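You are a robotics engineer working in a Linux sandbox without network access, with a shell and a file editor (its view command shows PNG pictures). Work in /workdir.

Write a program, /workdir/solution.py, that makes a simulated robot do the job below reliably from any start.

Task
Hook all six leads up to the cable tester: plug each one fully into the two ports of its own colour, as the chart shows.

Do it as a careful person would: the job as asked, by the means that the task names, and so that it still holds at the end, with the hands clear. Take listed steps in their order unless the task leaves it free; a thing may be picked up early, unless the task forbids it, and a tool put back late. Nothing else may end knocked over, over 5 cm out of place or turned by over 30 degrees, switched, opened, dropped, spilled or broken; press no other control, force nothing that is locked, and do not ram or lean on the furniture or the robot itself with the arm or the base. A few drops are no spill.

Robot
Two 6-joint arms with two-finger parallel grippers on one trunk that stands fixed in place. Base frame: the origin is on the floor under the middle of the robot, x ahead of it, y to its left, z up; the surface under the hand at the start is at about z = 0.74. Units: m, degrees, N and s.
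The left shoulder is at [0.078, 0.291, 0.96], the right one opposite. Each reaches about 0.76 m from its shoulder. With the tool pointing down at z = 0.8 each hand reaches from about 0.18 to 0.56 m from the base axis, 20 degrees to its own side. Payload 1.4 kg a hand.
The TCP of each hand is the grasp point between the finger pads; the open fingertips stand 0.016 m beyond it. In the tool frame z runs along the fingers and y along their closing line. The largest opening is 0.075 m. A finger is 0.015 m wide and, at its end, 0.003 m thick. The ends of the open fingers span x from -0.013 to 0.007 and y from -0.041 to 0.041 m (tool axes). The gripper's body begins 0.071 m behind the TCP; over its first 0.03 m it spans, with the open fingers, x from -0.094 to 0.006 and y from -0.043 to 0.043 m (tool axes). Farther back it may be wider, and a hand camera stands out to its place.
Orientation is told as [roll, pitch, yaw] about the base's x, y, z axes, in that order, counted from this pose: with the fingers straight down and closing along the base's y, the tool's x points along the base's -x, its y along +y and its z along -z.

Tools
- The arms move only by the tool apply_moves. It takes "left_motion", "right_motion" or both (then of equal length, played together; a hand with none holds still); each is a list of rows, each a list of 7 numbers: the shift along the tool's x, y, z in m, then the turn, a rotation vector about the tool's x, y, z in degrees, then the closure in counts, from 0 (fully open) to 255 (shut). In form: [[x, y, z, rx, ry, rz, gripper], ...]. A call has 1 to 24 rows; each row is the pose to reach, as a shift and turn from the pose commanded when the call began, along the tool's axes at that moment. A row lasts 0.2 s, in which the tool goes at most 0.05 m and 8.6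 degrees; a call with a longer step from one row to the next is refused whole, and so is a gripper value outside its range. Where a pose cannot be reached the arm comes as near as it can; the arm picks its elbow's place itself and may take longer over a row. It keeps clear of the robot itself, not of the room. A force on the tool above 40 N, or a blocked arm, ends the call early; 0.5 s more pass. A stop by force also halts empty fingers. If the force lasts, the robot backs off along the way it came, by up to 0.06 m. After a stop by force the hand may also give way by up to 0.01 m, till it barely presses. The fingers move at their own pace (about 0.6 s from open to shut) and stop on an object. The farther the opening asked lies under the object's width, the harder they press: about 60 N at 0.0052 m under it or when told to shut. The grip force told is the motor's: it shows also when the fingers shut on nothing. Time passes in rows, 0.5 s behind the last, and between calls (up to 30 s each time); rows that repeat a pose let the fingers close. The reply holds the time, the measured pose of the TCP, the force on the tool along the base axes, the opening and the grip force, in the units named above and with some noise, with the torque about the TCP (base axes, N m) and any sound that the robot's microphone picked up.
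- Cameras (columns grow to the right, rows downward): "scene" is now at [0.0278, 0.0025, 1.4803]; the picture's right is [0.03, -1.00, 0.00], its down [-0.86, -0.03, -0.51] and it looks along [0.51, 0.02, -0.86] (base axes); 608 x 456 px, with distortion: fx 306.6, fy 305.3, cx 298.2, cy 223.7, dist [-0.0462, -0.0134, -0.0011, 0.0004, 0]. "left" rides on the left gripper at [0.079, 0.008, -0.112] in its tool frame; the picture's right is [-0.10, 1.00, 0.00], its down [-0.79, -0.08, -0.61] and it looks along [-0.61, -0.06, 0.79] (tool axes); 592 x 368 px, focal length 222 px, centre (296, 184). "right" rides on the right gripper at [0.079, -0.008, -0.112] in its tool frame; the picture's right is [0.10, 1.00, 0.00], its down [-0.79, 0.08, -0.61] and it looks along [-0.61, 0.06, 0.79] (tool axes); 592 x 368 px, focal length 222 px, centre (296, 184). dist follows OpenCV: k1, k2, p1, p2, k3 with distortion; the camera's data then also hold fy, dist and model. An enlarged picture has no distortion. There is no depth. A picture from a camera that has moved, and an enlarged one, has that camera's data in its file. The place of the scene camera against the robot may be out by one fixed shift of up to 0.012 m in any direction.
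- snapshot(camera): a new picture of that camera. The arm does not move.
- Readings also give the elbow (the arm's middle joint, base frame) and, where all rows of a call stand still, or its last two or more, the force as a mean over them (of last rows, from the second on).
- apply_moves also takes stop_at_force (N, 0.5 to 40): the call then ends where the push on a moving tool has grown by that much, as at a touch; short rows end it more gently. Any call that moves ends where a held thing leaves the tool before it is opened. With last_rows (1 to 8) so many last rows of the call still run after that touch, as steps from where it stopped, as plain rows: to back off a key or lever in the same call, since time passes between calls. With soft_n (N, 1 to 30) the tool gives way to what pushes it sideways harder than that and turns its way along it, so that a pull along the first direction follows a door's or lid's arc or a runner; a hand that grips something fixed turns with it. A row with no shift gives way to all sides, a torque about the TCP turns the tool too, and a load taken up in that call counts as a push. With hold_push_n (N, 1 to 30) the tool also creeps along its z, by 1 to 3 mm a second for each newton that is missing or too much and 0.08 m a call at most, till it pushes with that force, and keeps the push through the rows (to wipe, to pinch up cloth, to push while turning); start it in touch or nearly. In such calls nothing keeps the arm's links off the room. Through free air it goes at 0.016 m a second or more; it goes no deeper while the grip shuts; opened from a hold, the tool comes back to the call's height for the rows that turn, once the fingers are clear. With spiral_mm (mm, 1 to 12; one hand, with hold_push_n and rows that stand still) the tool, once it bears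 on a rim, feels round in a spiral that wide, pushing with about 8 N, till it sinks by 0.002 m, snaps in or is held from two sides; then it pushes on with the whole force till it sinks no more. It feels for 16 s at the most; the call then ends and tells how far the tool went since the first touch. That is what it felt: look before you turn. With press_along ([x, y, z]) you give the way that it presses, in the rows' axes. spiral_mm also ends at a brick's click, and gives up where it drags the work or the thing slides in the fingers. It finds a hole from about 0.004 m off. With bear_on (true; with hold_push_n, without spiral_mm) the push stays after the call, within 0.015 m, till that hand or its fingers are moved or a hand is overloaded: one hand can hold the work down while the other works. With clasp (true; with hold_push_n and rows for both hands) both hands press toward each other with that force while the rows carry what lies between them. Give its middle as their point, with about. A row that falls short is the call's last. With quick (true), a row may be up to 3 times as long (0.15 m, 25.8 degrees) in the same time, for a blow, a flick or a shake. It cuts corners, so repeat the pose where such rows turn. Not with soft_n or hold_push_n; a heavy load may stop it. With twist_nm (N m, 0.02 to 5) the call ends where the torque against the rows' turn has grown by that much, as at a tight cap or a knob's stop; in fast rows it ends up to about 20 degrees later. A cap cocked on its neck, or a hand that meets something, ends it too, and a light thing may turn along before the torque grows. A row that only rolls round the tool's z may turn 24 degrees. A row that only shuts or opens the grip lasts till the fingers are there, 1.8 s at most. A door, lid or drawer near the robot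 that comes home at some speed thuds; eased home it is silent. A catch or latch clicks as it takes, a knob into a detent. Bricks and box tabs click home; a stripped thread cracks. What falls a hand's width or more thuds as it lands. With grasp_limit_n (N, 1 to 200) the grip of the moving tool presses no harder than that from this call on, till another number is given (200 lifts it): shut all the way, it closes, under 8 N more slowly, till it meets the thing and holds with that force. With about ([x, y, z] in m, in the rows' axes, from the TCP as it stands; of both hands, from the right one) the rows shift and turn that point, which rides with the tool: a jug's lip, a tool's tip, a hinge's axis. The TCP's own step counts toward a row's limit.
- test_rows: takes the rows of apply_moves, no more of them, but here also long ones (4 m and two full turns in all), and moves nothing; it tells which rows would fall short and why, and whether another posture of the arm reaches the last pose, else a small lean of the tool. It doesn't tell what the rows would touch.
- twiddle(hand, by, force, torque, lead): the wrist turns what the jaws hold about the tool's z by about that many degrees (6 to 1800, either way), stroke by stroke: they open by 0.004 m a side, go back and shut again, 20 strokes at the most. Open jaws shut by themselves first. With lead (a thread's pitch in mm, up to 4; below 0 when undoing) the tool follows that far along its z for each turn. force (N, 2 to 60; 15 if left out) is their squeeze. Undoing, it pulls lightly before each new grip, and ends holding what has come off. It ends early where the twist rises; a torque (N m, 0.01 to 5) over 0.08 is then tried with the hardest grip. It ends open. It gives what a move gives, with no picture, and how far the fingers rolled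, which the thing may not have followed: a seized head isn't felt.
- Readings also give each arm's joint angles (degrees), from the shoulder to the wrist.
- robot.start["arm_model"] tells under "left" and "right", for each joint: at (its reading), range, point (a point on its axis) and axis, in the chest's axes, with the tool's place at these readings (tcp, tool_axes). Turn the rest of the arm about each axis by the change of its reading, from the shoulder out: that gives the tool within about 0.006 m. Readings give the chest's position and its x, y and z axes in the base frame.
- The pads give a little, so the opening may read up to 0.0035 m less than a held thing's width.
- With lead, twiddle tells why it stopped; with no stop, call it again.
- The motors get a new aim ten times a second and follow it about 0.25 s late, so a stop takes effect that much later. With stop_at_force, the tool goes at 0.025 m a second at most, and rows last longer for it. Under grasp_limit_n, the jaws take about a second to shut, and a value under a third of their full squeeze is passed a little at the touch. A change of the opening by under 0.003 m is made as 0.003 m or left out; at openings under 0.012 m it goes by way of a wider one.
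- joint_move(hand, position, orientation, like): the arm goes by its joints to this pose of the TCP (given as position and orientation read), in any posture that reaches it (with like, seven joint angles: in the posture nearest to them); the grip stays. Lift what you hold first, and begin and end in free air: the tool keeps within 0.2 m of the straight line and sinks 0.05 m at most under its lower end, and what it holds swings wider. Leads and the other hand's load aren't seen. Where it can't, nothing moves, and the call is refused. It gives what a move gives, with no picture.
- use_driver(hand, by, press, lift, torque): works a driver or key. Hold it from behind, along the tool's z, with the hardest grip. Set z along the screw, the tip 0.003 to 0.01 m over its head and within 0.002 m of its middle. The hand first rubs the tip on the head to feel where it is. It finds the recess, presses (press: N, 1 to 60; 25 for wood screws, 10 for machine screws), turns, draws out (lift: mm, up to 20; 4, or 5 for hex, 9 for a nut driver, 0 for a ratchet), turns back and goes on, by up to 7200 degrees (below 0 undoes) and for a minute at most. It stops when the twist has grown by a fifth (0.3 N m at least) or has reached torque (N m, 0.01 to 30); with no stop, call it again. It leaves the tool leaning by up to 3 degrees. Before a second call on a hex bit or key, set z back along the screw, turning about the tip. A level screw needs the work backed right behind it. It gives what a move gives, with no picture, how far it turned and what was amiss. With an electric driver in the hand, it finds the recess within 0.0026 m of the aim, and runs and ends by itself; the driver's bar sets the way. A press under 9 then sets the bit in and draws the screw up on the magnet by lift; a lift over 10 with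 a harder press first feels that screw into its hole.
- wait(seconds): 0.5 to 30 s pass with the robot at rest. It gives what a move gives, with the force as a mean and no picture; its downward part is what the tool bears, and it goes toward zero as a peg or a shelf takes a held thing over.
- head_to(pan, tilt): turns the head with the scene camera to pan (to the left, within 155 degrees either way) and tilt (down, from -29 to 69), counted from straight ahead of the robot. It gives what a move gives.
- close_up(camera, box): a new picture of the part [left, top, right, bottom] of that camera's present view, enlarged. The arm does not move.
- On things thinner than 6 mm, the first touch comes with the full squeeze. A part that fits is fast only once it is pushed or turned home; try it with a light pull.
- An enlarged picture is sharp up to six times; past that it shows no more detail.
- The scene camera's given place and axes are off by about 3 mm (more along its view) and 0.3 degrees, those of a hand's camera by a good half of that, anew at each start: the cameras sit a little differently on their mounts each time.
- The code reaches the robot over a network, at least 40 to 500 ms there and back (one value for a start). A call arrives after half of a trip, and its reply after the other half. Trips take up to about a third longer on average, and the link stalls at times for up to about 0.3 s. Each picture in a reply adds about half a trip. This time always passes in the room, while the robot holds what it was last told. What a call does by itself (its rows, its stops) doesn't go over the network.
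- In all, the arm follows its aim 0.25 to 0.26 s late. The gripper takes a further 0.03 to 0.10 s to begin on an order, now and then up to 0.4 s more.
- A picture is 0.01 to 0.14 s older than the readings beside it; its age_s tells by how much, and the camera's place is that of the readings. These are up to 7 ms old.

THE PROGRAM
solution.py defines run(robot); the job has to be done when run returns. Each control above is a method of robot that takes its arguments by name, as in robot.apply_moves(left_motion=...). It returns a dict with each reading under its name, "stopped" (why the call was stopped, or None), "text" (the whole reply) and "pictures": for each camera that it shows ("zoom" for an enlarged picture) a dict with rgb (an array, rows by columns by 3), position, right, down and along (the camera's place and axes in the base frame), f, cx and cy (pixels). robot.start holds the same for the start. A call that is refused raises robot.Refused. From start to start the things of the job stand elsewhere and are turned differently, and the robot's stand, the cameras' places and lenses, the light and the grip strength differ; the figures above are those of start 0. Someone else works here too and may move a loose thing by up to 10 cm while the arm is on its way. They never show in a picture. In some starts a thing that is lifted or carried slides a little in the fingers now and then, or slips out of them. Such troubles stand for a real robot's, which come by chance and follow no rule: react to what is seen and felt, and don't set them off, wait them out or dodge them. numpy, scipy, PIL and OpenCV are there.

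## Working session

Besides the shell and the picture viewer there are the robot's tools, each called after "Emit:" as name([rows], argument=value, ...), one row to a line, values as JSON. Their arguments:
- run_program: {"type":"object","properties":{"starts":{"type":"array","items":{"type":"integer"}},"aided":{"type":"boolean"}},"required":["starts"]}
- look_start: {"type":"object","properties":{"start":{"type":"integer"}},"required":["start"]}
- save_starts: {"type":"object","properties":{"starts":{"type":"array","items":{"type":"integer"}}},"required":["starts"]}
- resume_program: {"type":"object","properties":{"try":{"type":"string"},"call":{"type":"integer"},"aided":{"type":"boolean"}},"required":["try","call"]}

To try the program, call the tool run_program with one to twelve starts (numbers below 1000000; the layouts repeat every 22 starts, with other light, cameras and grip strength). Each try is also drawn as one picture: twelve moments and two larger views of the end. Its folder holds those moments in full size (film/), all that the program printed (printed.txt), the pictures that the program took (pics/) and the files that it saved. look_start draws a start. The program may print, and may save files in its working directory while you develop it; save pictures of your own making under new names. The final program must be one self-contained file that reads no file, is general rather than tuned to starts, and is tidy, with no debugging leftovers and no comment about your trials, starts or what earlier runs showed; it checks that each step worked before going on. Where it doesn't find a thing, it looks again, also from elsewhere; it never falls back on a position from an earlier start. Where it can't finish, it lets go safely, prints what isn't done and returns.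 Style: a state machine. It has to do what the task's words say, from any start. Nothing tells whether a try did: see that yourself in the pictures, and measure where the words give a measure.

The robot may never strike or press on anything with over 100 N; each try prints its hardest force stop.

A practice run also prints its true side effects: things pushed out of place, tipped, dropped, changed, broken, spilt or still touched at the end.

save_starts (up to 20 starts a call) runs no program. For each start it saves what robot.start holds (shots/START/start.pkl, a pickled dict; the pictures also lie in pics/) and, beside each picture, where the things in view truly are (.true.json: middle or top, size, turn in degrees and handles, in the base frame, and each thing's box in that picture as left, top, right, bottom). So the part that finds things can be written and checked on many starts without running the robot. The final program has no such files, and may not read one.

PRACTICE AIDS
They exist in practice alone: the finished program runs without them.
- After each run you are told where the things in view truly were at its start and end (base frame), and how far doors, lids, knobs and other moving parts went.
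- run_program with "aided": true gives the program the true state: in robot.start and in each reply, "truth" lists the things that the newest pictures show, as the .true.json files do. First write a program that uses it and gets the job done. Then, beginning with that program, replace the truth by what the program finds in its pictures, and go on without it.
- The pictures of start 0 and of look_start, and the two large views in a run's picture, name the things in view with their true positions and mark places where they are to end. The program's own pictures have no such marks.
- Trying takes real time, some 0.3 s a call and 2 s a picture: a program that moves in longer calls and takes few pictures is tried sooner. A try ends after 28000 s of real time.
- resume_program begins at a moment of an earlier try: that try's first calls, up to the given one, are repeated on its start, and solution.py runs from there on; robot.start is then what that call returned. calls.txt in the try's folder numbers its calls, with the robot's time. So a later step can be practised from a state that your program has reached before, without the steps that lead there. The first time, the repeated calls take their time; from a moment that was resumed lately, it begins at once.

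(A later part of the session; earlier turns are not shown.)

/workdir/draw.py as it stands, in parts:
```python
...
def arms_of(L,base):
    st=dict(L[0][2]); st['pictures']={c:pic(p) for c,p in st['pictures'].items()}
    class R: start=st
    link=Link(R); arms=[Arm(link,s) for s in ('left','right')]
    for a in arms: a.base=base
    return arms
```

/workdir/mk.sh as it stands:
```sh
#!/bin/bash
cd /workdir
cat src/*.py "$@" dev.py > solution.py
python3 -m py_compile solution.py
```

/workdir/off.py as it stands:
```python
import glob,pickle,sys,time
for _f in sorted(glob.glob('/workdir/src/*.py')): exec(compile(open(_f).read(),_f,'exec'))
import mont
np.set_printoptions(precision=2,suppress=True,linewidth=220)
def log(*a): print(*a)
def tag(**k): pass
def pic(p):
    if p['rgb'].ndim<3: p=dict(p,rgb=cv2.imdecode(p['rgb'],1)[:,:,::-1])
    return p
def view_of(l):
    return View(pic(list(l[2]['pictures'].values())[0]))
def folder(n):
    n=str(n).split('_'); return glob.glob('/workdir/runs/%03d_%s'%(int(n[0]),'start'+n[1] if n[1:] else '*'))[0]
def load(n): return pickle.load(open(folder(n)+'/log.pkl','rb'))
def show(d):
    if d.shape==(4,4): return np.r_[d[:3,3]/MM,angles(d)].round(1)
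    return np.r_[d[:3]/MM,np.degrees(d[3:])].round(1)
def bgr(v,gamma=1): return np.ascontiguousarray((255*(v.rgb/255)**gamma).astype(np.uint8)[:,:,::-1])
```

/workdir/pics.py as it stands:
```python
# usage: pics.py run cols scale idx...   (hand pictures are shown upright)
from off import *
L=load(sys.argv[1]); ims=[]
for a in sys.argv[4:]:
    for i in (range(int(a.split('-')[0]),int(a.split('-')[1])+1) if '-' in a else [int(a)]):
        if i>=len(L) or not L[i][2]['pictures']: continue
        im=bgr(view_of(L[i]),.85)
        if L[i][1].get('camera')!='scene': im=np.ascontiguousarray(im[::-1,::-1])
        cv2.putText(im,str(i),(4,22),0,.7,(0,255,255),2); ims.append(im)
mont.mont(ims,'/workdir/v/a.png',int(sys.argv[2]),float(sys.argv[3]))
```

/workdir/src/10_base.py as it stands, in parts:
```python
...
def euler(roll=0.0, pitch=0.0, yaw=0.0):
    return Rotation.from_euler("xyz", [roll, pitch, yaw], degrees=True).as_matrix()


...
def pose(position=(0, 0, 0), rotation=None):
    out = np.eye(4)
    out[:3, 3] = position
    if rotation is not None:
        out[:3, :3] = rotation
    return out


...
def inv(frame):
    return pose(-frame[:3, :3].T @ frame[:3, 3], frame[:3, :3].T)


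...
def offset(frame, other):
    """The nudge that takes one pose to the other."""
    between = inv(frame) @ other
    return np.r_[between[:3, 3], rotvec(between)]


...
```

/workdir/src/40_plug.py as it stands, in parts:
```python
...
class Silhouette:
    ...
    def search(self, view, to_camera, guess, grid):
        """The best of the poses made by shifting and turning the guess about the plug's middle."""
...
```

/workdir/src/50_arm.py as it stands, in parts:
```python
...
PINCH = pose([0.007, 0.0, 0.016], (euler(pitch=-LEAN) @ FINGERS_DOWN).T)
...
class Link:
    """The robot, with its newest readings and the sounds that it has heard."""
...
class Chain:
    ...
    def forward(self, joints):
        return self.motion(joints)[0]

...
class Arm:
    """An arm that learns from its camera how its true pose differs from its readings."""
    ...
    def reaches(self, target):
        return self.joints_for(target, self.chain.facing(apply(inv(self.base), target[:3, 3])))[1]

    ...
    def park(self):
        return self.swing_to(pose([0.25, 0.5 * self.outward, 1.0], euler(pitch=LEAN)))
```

View /workdir/v/a.png

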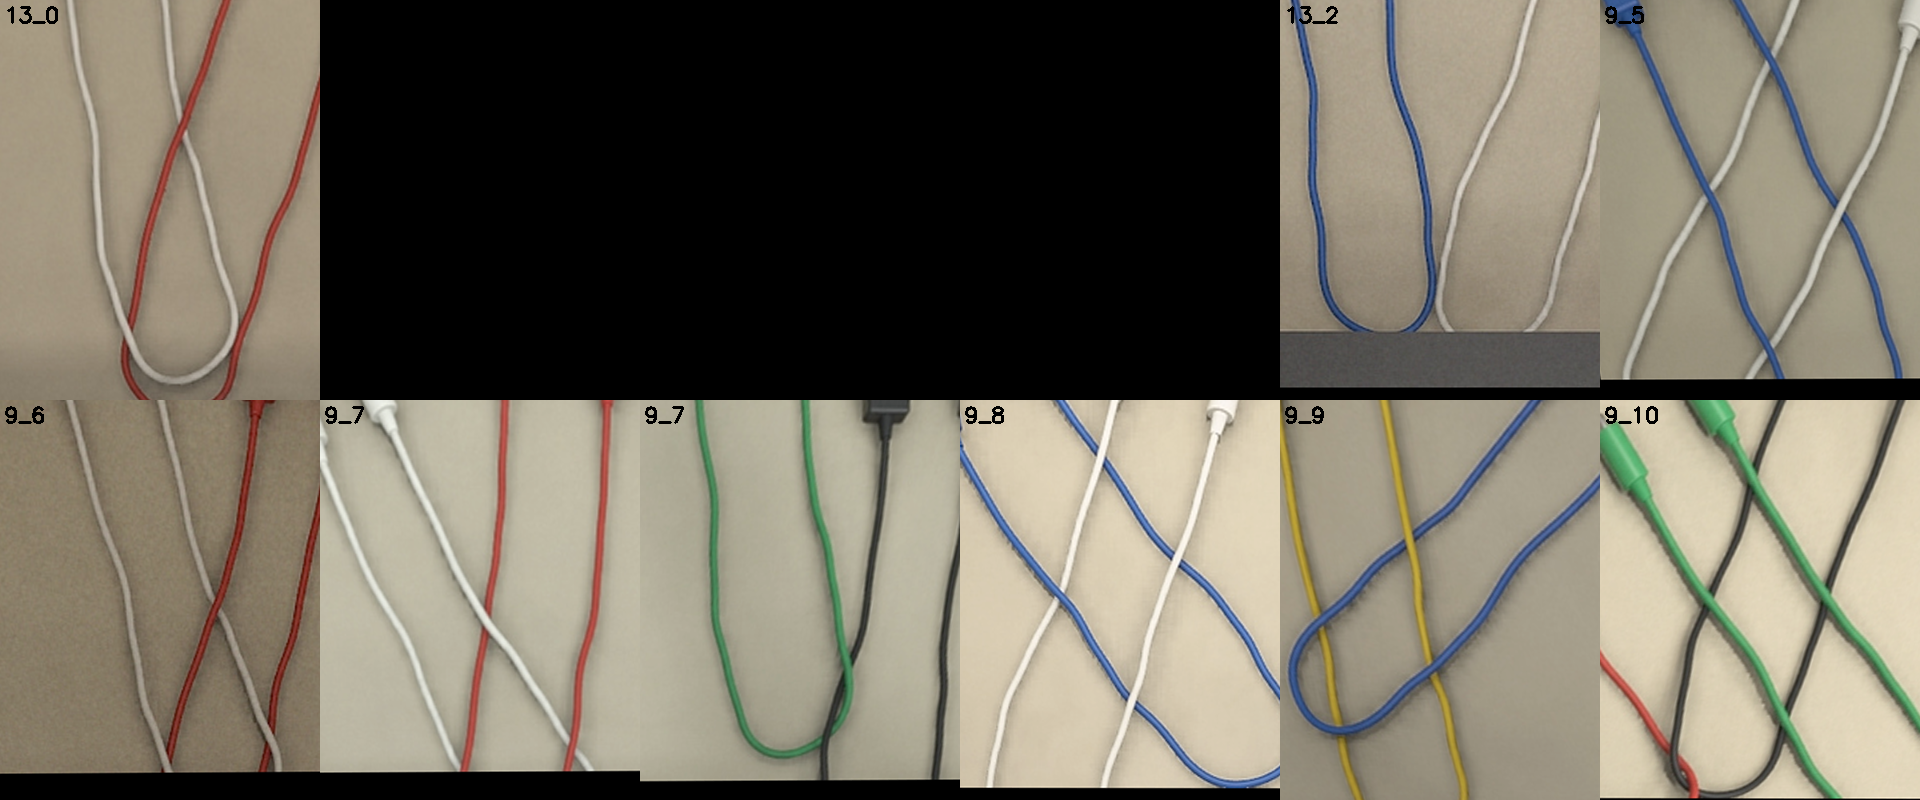

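```bash
cd /workdir && grep -h " cable \[" runs/013_start[03]/log.txt | cut -c1-80 | awk '{printf "%s:%s ", $1,$NF}'; echo; grep -h "STOP\|stopped in\|SLACK\|look failed" runs/013_*/log.txt | grep -v blocked | cut -c1-220 | head -20; grep -B14 -A0 WITHDRAW runs/013_start[123]/log.txt -h | grep -v "ranks\|clearance\|shut" | cut -c1-130
```

```text
247:1.40 301:2.20 316:1.40 331:1.80 441:0.00 483:2.20 498:3.20 513:0.00 527:0.00 541:0.00 555:1.40 300:0.00 314:3.10 436:2.90 451:3.30 466:11.00 480:1.80 495:1.30 510:0.00 524:2.40 540:0.00 582:2.60 597:2.40 
 421  529.4   look failed 0 [-334.3 -405.8  115.4   -0.3    0.1  -92.9]
 423  531.4   look failed 0 [-334.5 -405.8  116.5   -0.3   -0.   -93. ]
 432  545.3   look failed 0 [-350.3 -304.4  124.6   -1.3    3.9  -86. ]
 434  548.0   look failed 0 [-350.6 -303.1  123.2   -1.4    3.   -85.7]
 447  569.2   look failed 3 [-337.4 -302.7  112.     0.1    5.5  -72.2]
 449  571.1   look failed 4 [-337.2 -289.3  158.4    0.     6.   -72. ]
 463  589.4   look failed 0 [-332.  -399.6  115.2   -0.5    0.1  -93.1]
 465  591.5   look failed 0 [-333.3 -400.2  116.1   -1.     0.1  -93.2]
 474  604.8   look failed 0 [-331.4 -401.5  116.    -0.6    0.   -93.2]
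 476  606.8   look failed 0 [-331.1 -401.4  115.8   -0.8   -0.   -92.9]
 485  620.2   look failed 0 [-331.5 -400.2  115.4   -0.6    0.1  -93. ]
 487  622.2   look failed 0 [-334.8 -401.8  115.3   -1.     0.   -92.9]
 496  635.9   look failed 2 [-340.5 -306.9  115.    -0.2    4.3  -71.3]
 498  638.0   look failed 4 [-342.2 -275.9  112.9    0.9    9.3  -71.5]
 511  656.4   look failed 0 [-331.6 -404.   116.3   -0.6    0.1  -92.9]
 513  658.4   look failed 0 [-332.7 -402.4  115.6   -0.7    0.   -93.2]
 522  672.0   look failed 0 [-330.7 -403.3  115.6   -0.5    0.2  -93.1]
 524  674.2   look failed 0 [-333.  -406.   115.2   -1.1    0.1  -93. ]
 561  726.3   look failed 0 [-331.4 -342.4  127.    -1.3   -5.7  -74.9]
 563  728.9   look failed 0 [-330.5 -348.2   96.9   -1.4   -6.8  -75. ]
 347  433.3     press to 12.0 f 20 tip [13.79 -0.04  0.49] [0.9, -1.1, -3.4]
 355  440.5 ===== 12 yellow RETURN right PLUG [-161.4   80.2  -43. ] 
 361  452.7   sight [ 2.   0.3 -1.7  0.1  1.9 -1. ] 0.92
 366  462.0   gauge [17.8 -0.   5.5 -0.5  1.4 -0.1] change [-0.3  0.2 -0.6] 0.64
 368  464.2     miss [-2.05  0.32 -1.2 ]
 370  465.8     miss [-1.06 -0.45 -1.38]
 372  467.3     miss [ 0.12 -1.83  0.45]
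 374  468.9     miss [1.14 0.18 0.99]
 376  471.4     press to 4.0 f 3 tip [ 1.07  0.38 -1.43] [-10.5, -1.4, 4.9]
 378  473.1     press to 6.1 f 5 tip [ 1.47  0.27 -1.87] [-9.8, -1.0, 10.5]
 380  474.9     press to 6.5 f 8 tip [ 1.46  0.24 -2.26] [-18.9, -1.4, 8.4]
 380  474.9 WITHDRAW
--
  35   41.8   gauge [17.9  0.1  6.4 -0.2 -0.1  0. ] change [-1.3  0.3 -0.6] 0.68
  37   44.8     miss [-4.34 -3.   -2.44]
  39   46.2     miss [-0.74 -0.61 -0.91]
  41   48.4     press to 4.0 f 3 tip [ 5.61  0.18 -0.25] [-4.2, -0.6, 0.5]
  43   50.0     press to 10.6 f 5 tip [11.44  0.29 -0.45] [-8.3, -2.9, 1.1]
  45   51.7     press to 16.4 f 5 tip [16.8   0.09 -0.28] [-8.1, -2.6, 0.8]
  47   53.3     press to 21.8 f 5 tip [18.17  0.14 -0.76] [-13.6, -3.0, 4.6]
  49   54.9   look False 314 [-4.1  3.7 -0.6 -0.1  0.3  0.7]
  49   54.9     press to 23.2 f 8 tip [19.02  0.13 -1.06] [-16.1, -3.3, 5.8]
  51   56.5   look False 315 [-5.   3.7 -1.3 -0.1  0.5  0.8]
  51   56.5     press to 24.0 f 12 tip [19.32  0.15 -1.14] [-21.3, -3.9, 7.1]
  53   58.1   look False 311 [-6.1  3.9 -1.9 -0.2  0.7  1. ]
  53   58.1     press to 24.3 f 16 tip [20.95  0.1  -1.1 ] [-24.8, -3.4, 6.6]
  53   58.1 WITHDRAW
--
 169  183.3   gauge [20.9  0.1  6.4 -0.   0.4 -0. ] change [ 3.5  0.2 -0.7] 0.66
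 171  186.4     miss [-3.58  2.02 -2.97]
 173  187.8     miss [-0.62  0.43 -0.42]
 175  190.1     press to 4.0 f 3 tip [ 4.36  0.17 -0.26] [-4.1, 2.5, -1.1]
 177  191.7     press to 9.4 f 5 tip [ 9.86  0.15 -0.06] [-4.4, 1.6, -0.4]
 179  193.3     press to 14.9 f 5 tip [15.98  0.19 -0.31] [-7.0, 2.0, 1.3]
 181  194.9     press to 21.0 f 5 tip [19.38  0.22 -0.83] [-13.8, 1.8, 6.2]
 183  196.6     press to 24.4 f 5 tip [19.52  0.2  -1.73] [-16.1, 2.2, 9.9]
 185  198.2     press to 24.5 f 8 tip [19.67  0.23 -1.81] [-18.6, 3.3, 7.9]
 187  199.8   look False 222 [-4.2 -3.  -1.6  0.1  0.5 -0.5]
 187  199.8     press to 24.7 f 12 tip [20.1   0.21 -1.76] [-21.6, 3.0, 8.1]
 189  201.4   look False 222 [-4.7 -2.7 -2.5  0.1  0.8 -0.4]
 189  201.4     press to 25.1 f 16 tip [20.44  0.23 -1.78] [-19.4, 2.5, 5.3]
 189  201.4 WITHDRAW
--
 256  268.8 ===== 5 red SEND right SHIFT [-74.2 -47.3  -3. ] [-80. -12.  40.]
 261  276.1   sight [ 1.7  0.7 -1.2 -0.3  0.1  2. ] 0.94
 271  290.2 ===== 6 red RETURN right PLUG [-75.2 -99.4  -1.5] 
 276  297.5   sight [ 2.3  0.5 -1.2 -0.2 -0.1  0.7] 0.86
 281  303.9   gauge [20.7 -0.   5.6  0.2 -0.4 -0.2] change [-0.2  0.1 -0. ] 0.59
 283  305.9     miss [-1.27  1.5  -2.16]
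 285  307.3     miss [-0.74 -1.91 -1.86]
 287  308.7     miss [-0.84 -0.1   1.07]
 289  310.9     press to 4.0 f 3 tip [ 0.75  1.74 -0.6 ] [-7.7, -1.1, 2.3]
 291  312.5     press to 5.8 f 5 tip [ 0.75  1.71 -2.07] [-11.6, 0.1, 3.3]
 291  312.5 WITHDRAW
--
 234  350.1   sight [-1.   0.1 -0.5 -0.2  1.1  0.5] 0.83
 239  359.7   gauge [20.  -0.   6.6 -0.1 -0.  -0.1] change [-0.   0.1 -0.8] 0.66
 241  364.0     miss [-2.74  0.93 -0.57]
 243  366.9     press to 4.0 f 3 tip [ 4.24  0.31 -0.31] [-4.5, 0.2, -0.6]
 245  369.3     press to 9.2 f 5 tip [ 9.57  0.2  -0.09] [-6.6, 0.4, -1.6]
 247  371.5     press to 14.6 f 5 tip [14.12  0.29 -0.21] [-9.1, -0.3, -0.3]
 249  374.0     press to 19.1 f 5 tip [18.27  0.29 -0.37] [-12.5, 0.0, 3.0]
 251  376.3     press to 23.3 f 5 tip [18.67  0.31 -2.2 ] [-12.6, -0.1, 9.1]
 253  378.6     press to 23.7 f 8 tip [18.6   0.25 -2.3 ] [-19.5, -0.3, 8.7]
 255  380.9     press to 23.6 f 12 tip [19.1   0.27 -2.4 ] [-24.4, -0.8, 8.5]
 257  383.1   look False 193 [-4.8  0.  -2.5 -0.1  1.   0.1]
 257  383.1     press to 24.1 f 16 tip [19.2   0.26 -2.34] [-26.2, 0.2, 7.7]
 257  383.1 WITHDRAW
```

```bash
cd /workdir && python3 pics.py 13_2 3 1 541-543
```

```text
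(no output)
```

View /workdir/v/a.png

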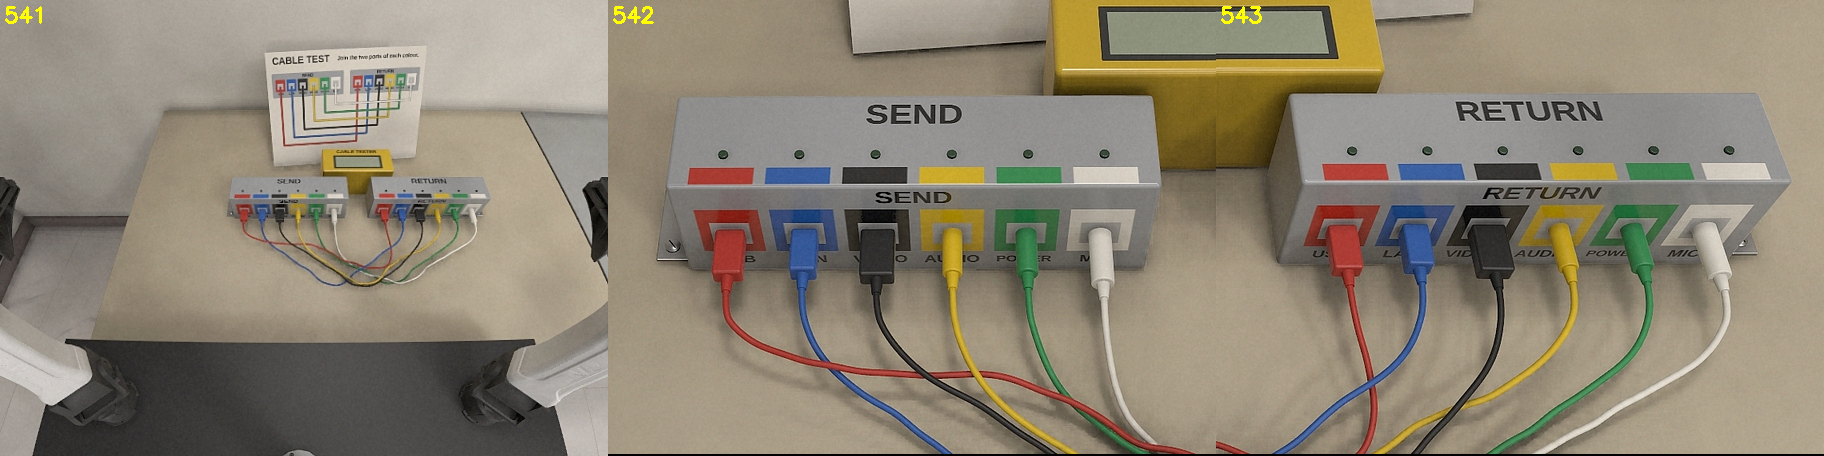

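```bash
cd /workdir && grep -h ">>" runs/013_*/log.txt | cut -c17- | sed 's/[0-9.]\+/N/g' | sort | uniq -c | sort -rn | cut -c1-330 | head -12; grep -A6 "===== 9 \|===== 10 " runs/013_start1/log.txt | cut -c1-260; grep -B6 -A3 "force" runs/013_start2/log.txt runs/013_start3/log.txt -h | cut -c1-260
```

```text
     44 > ['heard: snap']
     25 > ["right hand out of reach, approached as far as the arm can: row N (row N: the arm would meet the robot's body; short by N m and N degrees)"]
     14 > ["left hand out of reach, approached as far as the arm can: row N (row N: the arm would meet the robot's body; short by N m and N degrees)"]
      9 > ["left hand out of reach, approached as far as the arm can: row N (row N: the arm can't take that pose from this posture; short by N m and N degrees)"]
      4 > ['heard: thud']
      3 > ['right hand out of reach, approached as far as the arm can: row N (row N: joint N at its end (N is at the shoulder); short by N m and N degrees)']
      1 > ['the left forearm leant on something, up to N N']
      1 > ['stopped in row N (right hand): the held thing left the tool; the commanded pose is now the measured one']
      1 > ['stopped in row N (right hand): the force on the tool passed its limit at N N (the readings are from after the stop); the commanded pose is now the measured one']
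      1 > ['stopped in row N (left hand): the force on the tool passed its limit at N N (the readings are from after the stop); the commanded pose is now the measured one']
      1 > ['left hand out of reach, approached as far as the arm can: row N (row N: the arm would meet the other arm; short by N m and N degrees)', 'the left forearm leant on something, up to N N']
 295  360.5 ===== 9 black SEND right SHIFT [ -82.4 -304.4   34.5] [-230.  -96.    0.]
 300  367.7   sight [ 0.6 -0.7 -0.9 -0.2 -0.8 -0.1] 1.00
 302  371.5   shut [-0.2 -1.7 -0.4 -0.3  0.3 -0.1] -1.00
 303  375.7    >> ["right hand out of reach, approached as far as the arm can: row 17 (row 17: the arm would meet the robot's body; short by 0.016 m and 2.0 degrees)"]
 305  378.2    >> ['heard: thud']
 310  382.6   ranks yel-R 3.8 bla-S 4.0 yel-S 6.6 bla-R 6.7
 310  382.6 ===== 10 yellow RETURN left SHIFT [-68.5 325.4 -18.5] [-215.   96.    0.]
 315  389.8   sight [ 4.4 -0.4 -1.2  0.1  0.6 -2.7] 0.93
 317  394.0   shut [ 1.1  1.5  0.6  0.2 -0.4 -0.1] -1.70
 318  398.4    >> ["left hand out of reach, approached as far as the arm can: row 18 (row 18: the arm would meet the robot's body; short by 0.015 m and 1.0 degrees)"]
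 320  401.2    >> ['heard: thud']
 325  405.5   ranks yel-S 0.6 bla-S 4.0 yel-R 6.4 bla-R 6.7
 325  405.5 ===== 11 yellow SEND left PLUG [-67.5 352.6  28.5] 
 214  223.8     press to 24.4 f 8 tip [21.77  0.33 -0.6 ] [-12.8, 1.3, 3.6]
 215  226.6    >> ['heard: snap']
 216  226.6     press to 28.0 f 20 tip [30.18  0.36  0.58] [5.4, -2.2, -3.2]
 224  233.0   ranks gre-S 0.4 red-S 0.8 blu-R 1.5 yel-R 3.7 bla-S 4.0 red-R 6.1 bla-R 6.6 yel-S 7.6
 224  233.0 ===== 4 green SEND right PLUG [ -93.9 -140.8   11.5] 
 229  240.3   sight [ 3.1  0.1 -1.3 -0.1  0.6  0.2] 0.95
 231  243.6    >> ['stopped in row 1 (right hand): the force on the tool passed its limit at 40 N (the readings are from after the stop); the commanded pose is now the measured one']
 231  243.6   shut [ 1.4 -1.2  0.1 -0.3 -0.3 -0.2] -1.80
 234  248.4   gauge [20.6  0.1  5.6 -0.1  0.6  0. ] change [ 3.   1.1 -0.3] 0.64
 234  248.4   clearance 11.53
--
 312  331.4   ranks red-S 0.3 blu-R 0.5 yel-R 3.7 bla-S 4.0 bla-R 6.6 yel-S 7.6
 312  331.4 ===== 7 red SEND left PLUG [-68.1  -6.7  11.5] 
 315  340.9   look False 370 [ 0.7  5.1  1.7 -0.5 -0.9  0. ]
 316  342.3    >> ["left hand out of reach, approached as far as the arm can: row 2 (row 2: the arm can't take that pose from this posture; short by 0.009 m and 0.0 degrees)"]
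 317  342.3   look False 336 [-9.2  2.6 -3.   1.   0.  -0.3]
 318  342.3   sight [-0.   0.4 -1.1  0.2 -0.7  3. ] 0.78
 319  346.0    >> ['stopped in row 8 (left hand): the force on the tool passed its limit at 41 N (the readings are from after the stop); the commanded pose is now the measured one']
 320  347.1   shut [ 2.3 32.6  8.2  5.4 -2.7  0.3] -18.00
 320  347.1 FAILED in take_plug
 327  353.9   ranks blu-R 0.5 red-S 1.0 yel-R 3.7 bla-S 3.9 bla-R 6.6 yel-S 7.6
```

```bash
cd /workdir && grep -B3 "leant" runs/013_*/log.txt | cut -c1-250; grep -B2 "can't take\|at its end" runs/013_start[023]/log.txt | grep -v ranks| cut -c10-240 | head -30; cat > t12.py <<'E'
from off import *
L=load('13_2')
for i in (228,230,231,232,313,314,316,319):
    r=L[i][2]; s='right' if i<300 else 'left'
    if s+'_position' in r: print(i,L[i][0],r[s+'_position'],r[s+'_orientation'],r[s+'_force'],r[s+'_joint angles'],r[s+'_gripper_width'],r[s+'_gripper_force'])
print(L[231][2]['text'])
E
python3 t12.py; cat runs/013_start1/printed.txt | tail -5
```

```text
runs/013_start1/log.txt- 500  641.1   cable [-77.7  19.1 150.7   1.3  12.4   1.6] 0.00
runs/013_start1/log.txt- 501  641.1 FAILED in take_cable
runs/013_start1/log.txt- 502  642.4    >> ["left hand out of reach, approached as far as the arm can: row 1 (row 1: the arm can't take that pose from this posture; short by 0.032 m and 3.0 degrees)"]
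runs/013_start1/log.txt: 504  645.5    >> ['left hand out of reach, approached as far as the arm can: row 5 (row 5: the arm would meet the other arm; short by 0.004 m and 1.0 degrees)', 'the left forearm leant on something, up to 14 N']
runs/013_start1/log.txt: 505  647.9    >> ['the left forearm leant on something, up to 14 N']
start2/log.txt- 312  331.4 ===== 7 red SEND left PLUG [-68.1  -6.7  11.5] 
start2/log.txt- 315  340.9   look False 370 [ 0.7  5.1  1.7 -0.5 -0.9  0. ]
start2/log.txt: 316  342.3    >> ["left hand out of reach, approached as far as the arm can: row 2 (row 2: the arm can't take that pose from this posture; short by 0.009 m and 0.0 degrees)"]
230 apply_moves [0.4041, -0.2917, 0.7606] [2.8, -40.6, 8.7] [-9.2, -0.3, 18.0] [-2.4, 22.9, 0.0, 147.0, -29.6, 80.0, -8.5] 0.0291 0.0
231 apply_moves [0.4083, -0.293, 0.7623] [2.2, -41.5, 9.0] [2.1, -0.6, -1.1] [-2.4, 23.1, 0.0, 146.9, -30.6, 80.3, -8.7] 0.0112 59.6
232 apply_moves [0.453, -0.0401, 0.7957] [4.1, -40.0, -3.6] [0.5, -0.2, 2.5] [38.4, 35.4, 0.0, 108.6, 1.6, 112.1, 33.6] 0.0112 60.1
313 apply_moves [0.4109, -0.1319, 0.8771] [0.5, -37.1, 10.5] [-2.7, 3.8, -0.5] [57.2, 65.7, 0.0, 29.2, 69.6, 124.1, 63.0] 0.0341 0.1
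314 apply_moves [0.4175, -0.1583, 0.8067] [-0.9, -39.3, 12.2] [0.5, -0.5, -1.0] [58.6, 81.7, 0.0, 13.8, 68.4, 126.3, 65.1] 0.0341 0.0
316 apply_moves [0.421, -0.1592, 0.7829] [0.3, -41.9, 11.8] [-4.7, 1.9, 11.7] [59.1, 83.8, 0.0, 15.8, 64.4, 129.3, 65.3] 0.0338 0.0
319 apply_moves [0.4261, -0.1517, 0.7797] [0.1, -43.6, 14.8] [-4.5, -0.9, 11.7] [58.8, 82.6, 0.0, 19.4, 63.2, 131.5, 68.0] 0.0338 0.1
time_s: 243.6
left_position: [0.2572, 0.5007, 1.0142]
left_orientation: [0.3, 0.5, 0.7]
left_force: [-0.8, -0.2, -0.6]
left_mean force: [0.19, 0.51, -1.38]
left_ft_torque: [0.01, 0.02, 0.02]
left_gripper_width: 0.0239
left_gripper_force: 0.0
left_joint angles: [-39.6, 9.8, 0.0, 86.2, 84.1, 90.5, -39.0]
left_elbow: [0.11, 0.341, 1.2204]
right_position: [0.4083, -0.293, 0.7623]
right_orientation: [2.2, -41.5, 9.0]
right_force: [2.1, -0.6, -1.1]
right_mean force: [-8.49, -0.82, 18.12]
right_ft_torque: [-0.03, -0.05, -0.03]
right_gripper_width: 0.0112
right_gripper_force: 59.6
right_joint angles: [-2.4, 23.1, 0.0, 146.9, -30.6, 80.3, -8.7]
right_elbow: [0.183, -0.3049, 1.203]
right joints allow a turn about the tool's z of: [130.0, -110.0]
chest position: [0.0002, -0.0001, 0.9599]
chest axes: [[1.0, 0.0, -0.0001], [0.0, 1.0, 0.0], [0.0001, 0.0, 1.0]]
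head pan, tilt: [-0.1, 58.0]
stops so far: 1, the hardest at 40 N
stopped in row 1 (right hand): the force on the tool passed its limit at 40 N (the readings are from after the stop); the commanded pose is now the measured one
Not plugged in: black RETURN
real 832 cpu 45
```

```bash
cd /workdir && cat > exp.py <<'E'
def experiment(robot):
    link=Link(robot); arms=[Arm(link,s) for s in ('left','right')]
    for a in arms: a.park()
    a=arms[0]; origin=a.chain.forward(a.command)@inv(PINCH)
    for pitch in (0,20,40):
        for y in (-.1,0,.1,.2,.3,.45):
            for yaw in (-90,-60,-30,0,30,60,90):
                Ts=[pose([.4,y,.88],euler(0,pitch,yaw))]+[pose([x,y,.74],euler(0,pitch,yaw)) for x in np.arange(.40,.185,-.01)]
                steps=[offset(origin,T@inv(PINCH)) for T in Ts]
                r=robot.test_rows(left_motion=[[*map(float,s[:3]),*map(float,np.degrees(s[3:])),150.] for s in steps])
                tag(case=(pitch,y,yaw),Ts=np.array(Ts))
E
./mk.sh exp.py; cat > t13.py <<'E'
from off import *
import re
for s in range(4):
    L=load(f'13_{s}'); o=[]
    lines=open(folder(f'13_{s}')+'/log.txt').read().split('\n')
    for k,l in enumerate(lines):
        if ' shut ' in l:
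            i=int(l[:4]); side=list(L[i][1])[0][:-7]; g=[x for x in lines[k+1:k+3] if 'gauge' in x]
            z=float(re.findall(r'[-\d.]+',g[0].split('gauge')[1])[2]) if g else 0
            o.append('%.0f/%.0f/%.1f'%(L[i-1][2][side+'_force'][2],L[i][2][side+'_force'][2],z))
    print(*o)
E
python3 t13.py
```

```text
2/3/6.3 5/6/5.0 10/6/7.4 2/4/5.8 13/6/7.3 2/4/5.5 2/2/5.2 1/1/5.9 2/3/0.0 7/2/5.5 10/2/0.0 2/1/4.2 6/5/5.3
1/1/5.4 9/5/6.6 17/10/6.2 9/5/6.1 7/3/6.5 4/2/0.0 9/5/5.7 4/4/5.4 16/13/6.8 5/3/0.0 1/3/0.0 2/4/4.4 4/2/5.5 10/4/0.0 3/2/5.6
4/2/6.4 6/5/6.0 10/3/6.0 10/3/6.4 18/-1/5.6 2/3/0.0 13/6/5.6 12/1/0.0 10/9/6.3 5/3/5.8 2/1/0.0 2/3/4.9 2/1/4.5 5/3/0.0 7/5/5.8 2/0/7.6
2/2/5.6 2/4/5.6 2/2/5.1 5/3/0.0 1/2/5.3 9/6/7.4 18/17/6.3 3/1/6.6 7/6/0.0 15/8/5.7 10/4/0.0 7/4/0.0 2/3/5.8 3/6/5.2
```

Emit:
run_program(starts=[1], aided=true)

```text
start 1: the program ran to its end; ended at 36 s after 128 calls; force stops 0; side effects: none; picture: runs/014_start1/film.png
truly, at the start (base frame, m): white lead middle [0.277, 0.002, 0.742]; white plug middle [0.426, 0.058, 0.747], turned -79.0 degrees; white plug middle [0.436, 0.007, 0.747], turned -79.0 degrees; yellow lead middle [0.316, 0.4, 0.742]; yellow plug middle [0.461, 0.373, 0.746], turned -111.0 degrees; yellow plug middle [0.443, 0.324, 0.746], turned -111.0 degrees; green lead middle [0.292, -0.233, 0.742]; green plug middle [0.428, -0.179, 0.746], turned -79.0 degrees; green plug middle [0.438, -0.23, 0.746], turned -79.0 degrees; blue lead middle [0.299, 0.272, 0.742]; blue plug middle [0.43, 0.204, 0.747], turned -128.0 degrees; blue plug middle [0.398, 0.163, 0.747], turned -128.0 degrees; red lead middle [0.305, -0.146, 0.742]; red plug middle [0.432, -0.073, 0.746], turned -70.0 degrees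; red plug middle [0.449, -0.122, 0.746], turned -70.0 degrees; black lead middle [0.317, -0.409, 0.742]
truly, at the end (base frame, m): white lead middle [0.277, 0.002, 0.742]; white plug middle [0.426, 0.058, 0.747], turned -79.0 degrees; white plug middle [0.436, 0.007, 0.747], turned -79.0 degrees; yellow lead middle [0.316, 0.4, 0.742]; yellow plug middle [0.461, 0.373, 0.746], turned -111.0 degrees; yellow plug middle [0.443, 0.324, 0.746], turned -111.0 degrees; green lead middle [0.292, -0.233, 0.742]; green plug middle [0.428, -0.179, 0.746], turned -79.0 degrees; green plug middle [0.438, -0.23, 0.746], turned -79.0 degrees; blue lead middle [0.299, 0.272, 0.742]; blue plug middle [0.43, 0.204, 0.747], turned -128.0 degrees; blue plug middle [0.398, 0.163, 0.747], turned -128.0 degrees; red lead middle [0.305, -0.146, 0.742]; red plug middle [0.432, -0.073, 0.746], turned -70.0 degrees; red plug middle [0.449, -0.122, 0.746], turned -70.0 degrees; black lead middle [0.317, -0.409, 0.742]
real 31 cpu 0
```

```bash
cd /workdir && cat > t14.py <<'E'
from off import *
L=load(14)
for i in (6,20,27): print(L[i][3]['case'],{k:str(v)[:900] for k,v in L[i][2].items()})
E
python3 t14.py
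```

```text
(0, -0.1, 0) {'stopped': 'None', 'text': "left hand would fall short: row 10, 11, 12, 13, 14, 15, 16, 17, 18, 19, 20, 21, 22, 23 (row 10: the arm would meet the robot's body; short by 0.004 m and 0.0 degrees; no clear posture reaches the last pose from here)", 'left hand would fall short': "row 10, 11, 12, 13, 14, 15, 16, 17, 18, 19, 20, 21, 22, 23 (row 10: the arm would meet the robot's body; short by 0.004 m and 0.0 degrees; no clear posture reaches the last pose from here)", 'truth': "[{'name': 'white lead', 'centre': [0.277, 0.002, 0.742], 'corners': [[0.184, -0.038, 0.742], [0.4, 0.0, 0.747], [0.39, 0.051, 0.747], [0.173, -0.001, 0.742]], 'top_z': 0.747}, {'name': 'white plug', 'centre': [0.426, 0.058, 0.747], 'size': [0.014, 0.014, 0.076], 'yaw': -79.0, 'tilt': 90, 'foot_top_z': [0.74, 0.754]}, {'name': 'white plug', 'centre': [0.436, 0.007, 0.747], 'size': [0.014, 0.014, 0.076], 'yaw': -79.0, 'tilt': 90, 'foot_top_z': [0.74, 0.754]}, {'name': 'yellow lead', 'centre': [0.316, 0.4, 0.742], 'corners': [[0.419, 0.333, 0.746], [0.438, 0.382, 0.746], [0.231, 0.453, 0.742], [0.213, 0.414, 0.742]], 'top_z': 0.746}, {'name': 'yellow plug', 'centre': [0.461, 0.373, 0.746], 'size': [0.012, 0.012, 0.054], 'yaw': -111.0, 'tilt': 90, 'foot_top_z': [0.74, 0.752]}, {'name': 'yellow plug', 'centre': [0.443, 0.324, 0.746], 'size': [0.012, 0.012, 0.054], 'yaw': -111.0, 'tilt': 90, '", 'pictures': '{}'}
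(0, 0.1, 0) {'stopped': 'None', 'text': "left hand would fall short: row 10, 11, 12, 13, 14, 15, 16, 17, 18, 19, 20, 21, 22, 23 (row 10: the arm would meet the robot's body; short by 0.005 m and 0.0 degrees; no clear posture reaches the last pose from here)", 'left hand would fall short': "row 10, 11, 12, 13, 14, 15, 16, 17, 18, 19, 20, 21, 22, 23 (row 10: the arm would meet the robot's body; short by 0.005 m and 0.0 degrees; no clear posture reaches the last pose from here)", 'truth': "[{'name': 'white lead', 'centre': [0.277, 0.002, 0.742], 'corners': [[0.184, -0.038, 0.742], [0.4, 0.0, 0.747], [0.39, 0.051, 0.747], [0.173, -0.001, 0.742]], 'top_z': 0.747}, {'name': 'white plug', 'centre': [0.426, 0.058, 0.747], 'size': [0.014, 0.014, 0.076], 'yaw': -79.0, 'tilt': 90, 'foot_top_z': [0.74, 0.754]}, {'name': 'white plug', 'centre': [0.436, 0.007, 0.747], 'size': [0.014, 0.014, 0.076], 'yaw': -79.0, 'tilt': 90, 'foot_top_z': [0.74, 0.754]}, {'name': 'yellow lead', 'centre': [0.316, 0.4, 0.742], 'corners': [[0.419, 0.333, 0.746], [0.438, 0.382, 0.746], [0.231, 0.453, 0.742], [0.213, 0.414, 0.742]], 'top_z': 0.746}, {'name': 'yellow plug', 'centre': [0.461, 0.373, 0.746], 'size': [0.012, 0.012, 0.054], 'yaw': -111.0, 'tilt': 90, 'foot_top_z': [0.74, 0.752]}, {'name': 'yellow plug', 'centre': [0.443, 0.324, 0.746], 'size': [0.012, 0.012, 0.054], 'yaw': -111.0, 'tilt': 90, '", 'pictures': '{}'}
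(0, 0.2, 0) {'stopped': 'None', 'text': "left hand would fall short: row 10, 11, 12, 13, 14, 15, 16, 17, 18, 19, 20, 21, 22, 23 (row 10: the arm would meet the robot's body; short by 0.005 m and 0.0 degrees; no clear posture reaches the last pose from here)", 'left hand would fall short': "row 10, 11, 12, 13, 14, 15, 16, 17, 18, 19, 20, 21, 22, 23 (row 10: the arm would meet the robot's body; short by 0.005 m and 0.0 degrees; no clear posture reaches the last pose from here)", 'truth': "[{'name': 'white lead', 'centre': [0.277, 0.002, 0.742], 'corners': [[0.184, -0.038, 0.742], [0.4, 0.0, 0.747], [0.39, 0.051, 0.747], [0.173, -0.001, 0.742]], 'top_z': 0.747}, {'name': 'white plug', 'centre': [0.426, 0.058, 0.747], 'size': [0.014, 0.014, 0.076], 'yaw': -79.0, 'tilt': 90, 'foot_top_z': [0.74, 0.754]}, {'name': 'white plug', 'centre': [0.436, 0.007, 0.747], 'size': [0.014, 0.014, 0.076], 'yaw': -79.0, 'tilt': 90, 'foot_top_z': [0.74, 0.754]}, {'name': 'yellow lead', 'centre': [0.316, 0.4, 0.742], 'corners': [[0.419, 0.333, 0.746], [0.438, 0.382, 0.746], [0.231, 0.453, 0.742], [0.213, 0.414, 0.742]], 'top_z': 0.746}, {'name': 'yellow plug', 'centre': [0.461, 0.373, 0.746], 'size': [0.012, 0.012, 0.054], 'yaw': -111.0, 'tilt': 90, 'foot_top_z': [0.74, 0.752]}, {'name': 'yellow plug', 'centre': [0.443, 0.324, 0.746], 'size': [0.012, 0.012, 0.054], 'yaw': -111.0, 'tilt': 90, '", 'pictures': '{}'}
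```

```bash
cd /workdir && cat > t14.py <<'E'
from draw import *
import re
L=load(14); a=arms_of(L,np.eye(4))[0]; last=None
for l in L[3:]:
    p,y,yaw=l[3]['case']; t=l[2]['text']; m=re.search(r'short: row (\d+).*?\(row \d+: (.{0,28})',t)
    if (p,y)!=last: print('\n',p,'%5.2f'%y,end=': '); last=(p,y)
    if not m: print('   ok   ',end=' '); continue
    T=l[3]['Ts'][int(m[1])-1]
    print('%.2f %s%s'%(T[0,3],'B ' if 'meet' in m[2] else 'j ','+' if a.reaches(T) else '-'),end=' ')
print(a.read_mount[:3,3])
E
python3 t14.py
```

```text
 0 -0.10: 0.22 B + 0.24 B + 0.30 B + 0.32 B + 0.40 j - 0.40 j - 0.40 j - 
 0  0.00: 0.22 B + 0.24 B + 0.30 B + 0.32 B + 0.30 B + 0.40 j - 0.40 j - 
 0  0.10: 0.22 B + 0.24 B + 0.30 B + 0.32 B + 0.30 B + 0.29 j - 0.40 j - 
 0  0.20: 0.22 B + 0.24 B + 0.30 B + 0.32 B + 0.30 B + 0.25 B + 0.40 j - 
 0  0.30: 0.23 j - 0.24 B + 0.30 B + 0.32 B + 0.30 B + 0.25 B + 0.24 j - 
 0  0.45: 0.40 j - 0.26 j - 0.23 B + 0.22 B + 0.30 B + 0.25 B + 0.22 B + 
 20 -0.10: 0.22 B + 0.22 B + 0.27 B + 0.29 B + 0.40 j - 0.40 j - 0.40 j - 
 20  0.00: 0.22 B + 0.22 B + 0.27 B + 0.29 B + 0.28 B + 0.26 j - 0.40 j - 
 20  0.10: 0.22 B + 0.22 B + 0.27 B + 0.29 B + 0.28 B + 0.24 B + 0.40 j - 
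 20  0.20: 0.22 B + 0.22 B + 0.27 B + 0.29 B + 0.28 B + 0.24 B + 0.27 j - 
 20  0.30: 0.22 B + 0.22 B + 0.27 B + 0.29 B + 0.28 B + 0.24 B + 0.22 B + 
 20  0.45: 0.37 j - 0.22 B + 0.21 B + 0.19 B + 0.28 B + 0.24 B + 0.22 B + 
 40 -0.10: 0.40 j - 0.40 j - 0.40 j - 0.40 j - 0.40 j - 0.40 j - 0.40 j - 
 40  0.00: 0.22 B + 0.21 B + 0.19 B +    ok    0.19 B + 0.21 B + 0.40 j - 
 40  0.10: 0.22 B + 0.21 B + 0.19 B +    ok    0.19 B + 0.21 B + 0.32 j - 
 40  0.20: 0.22 B + 0.21 B + 0.19 B +    ok    0.19 B + 0.21 B + 0.22 B + 
 40  0.30: 0.22 B + 0.21 B + 0.19 B + 0.19 B + 0.19 B + 0.21 B + 0.22 B + 
 40  0.45: 0.23 j - 0.21 B + 0.19 B +    ok       ok       ok       ok    [-0.14  0.01  0.05]
```

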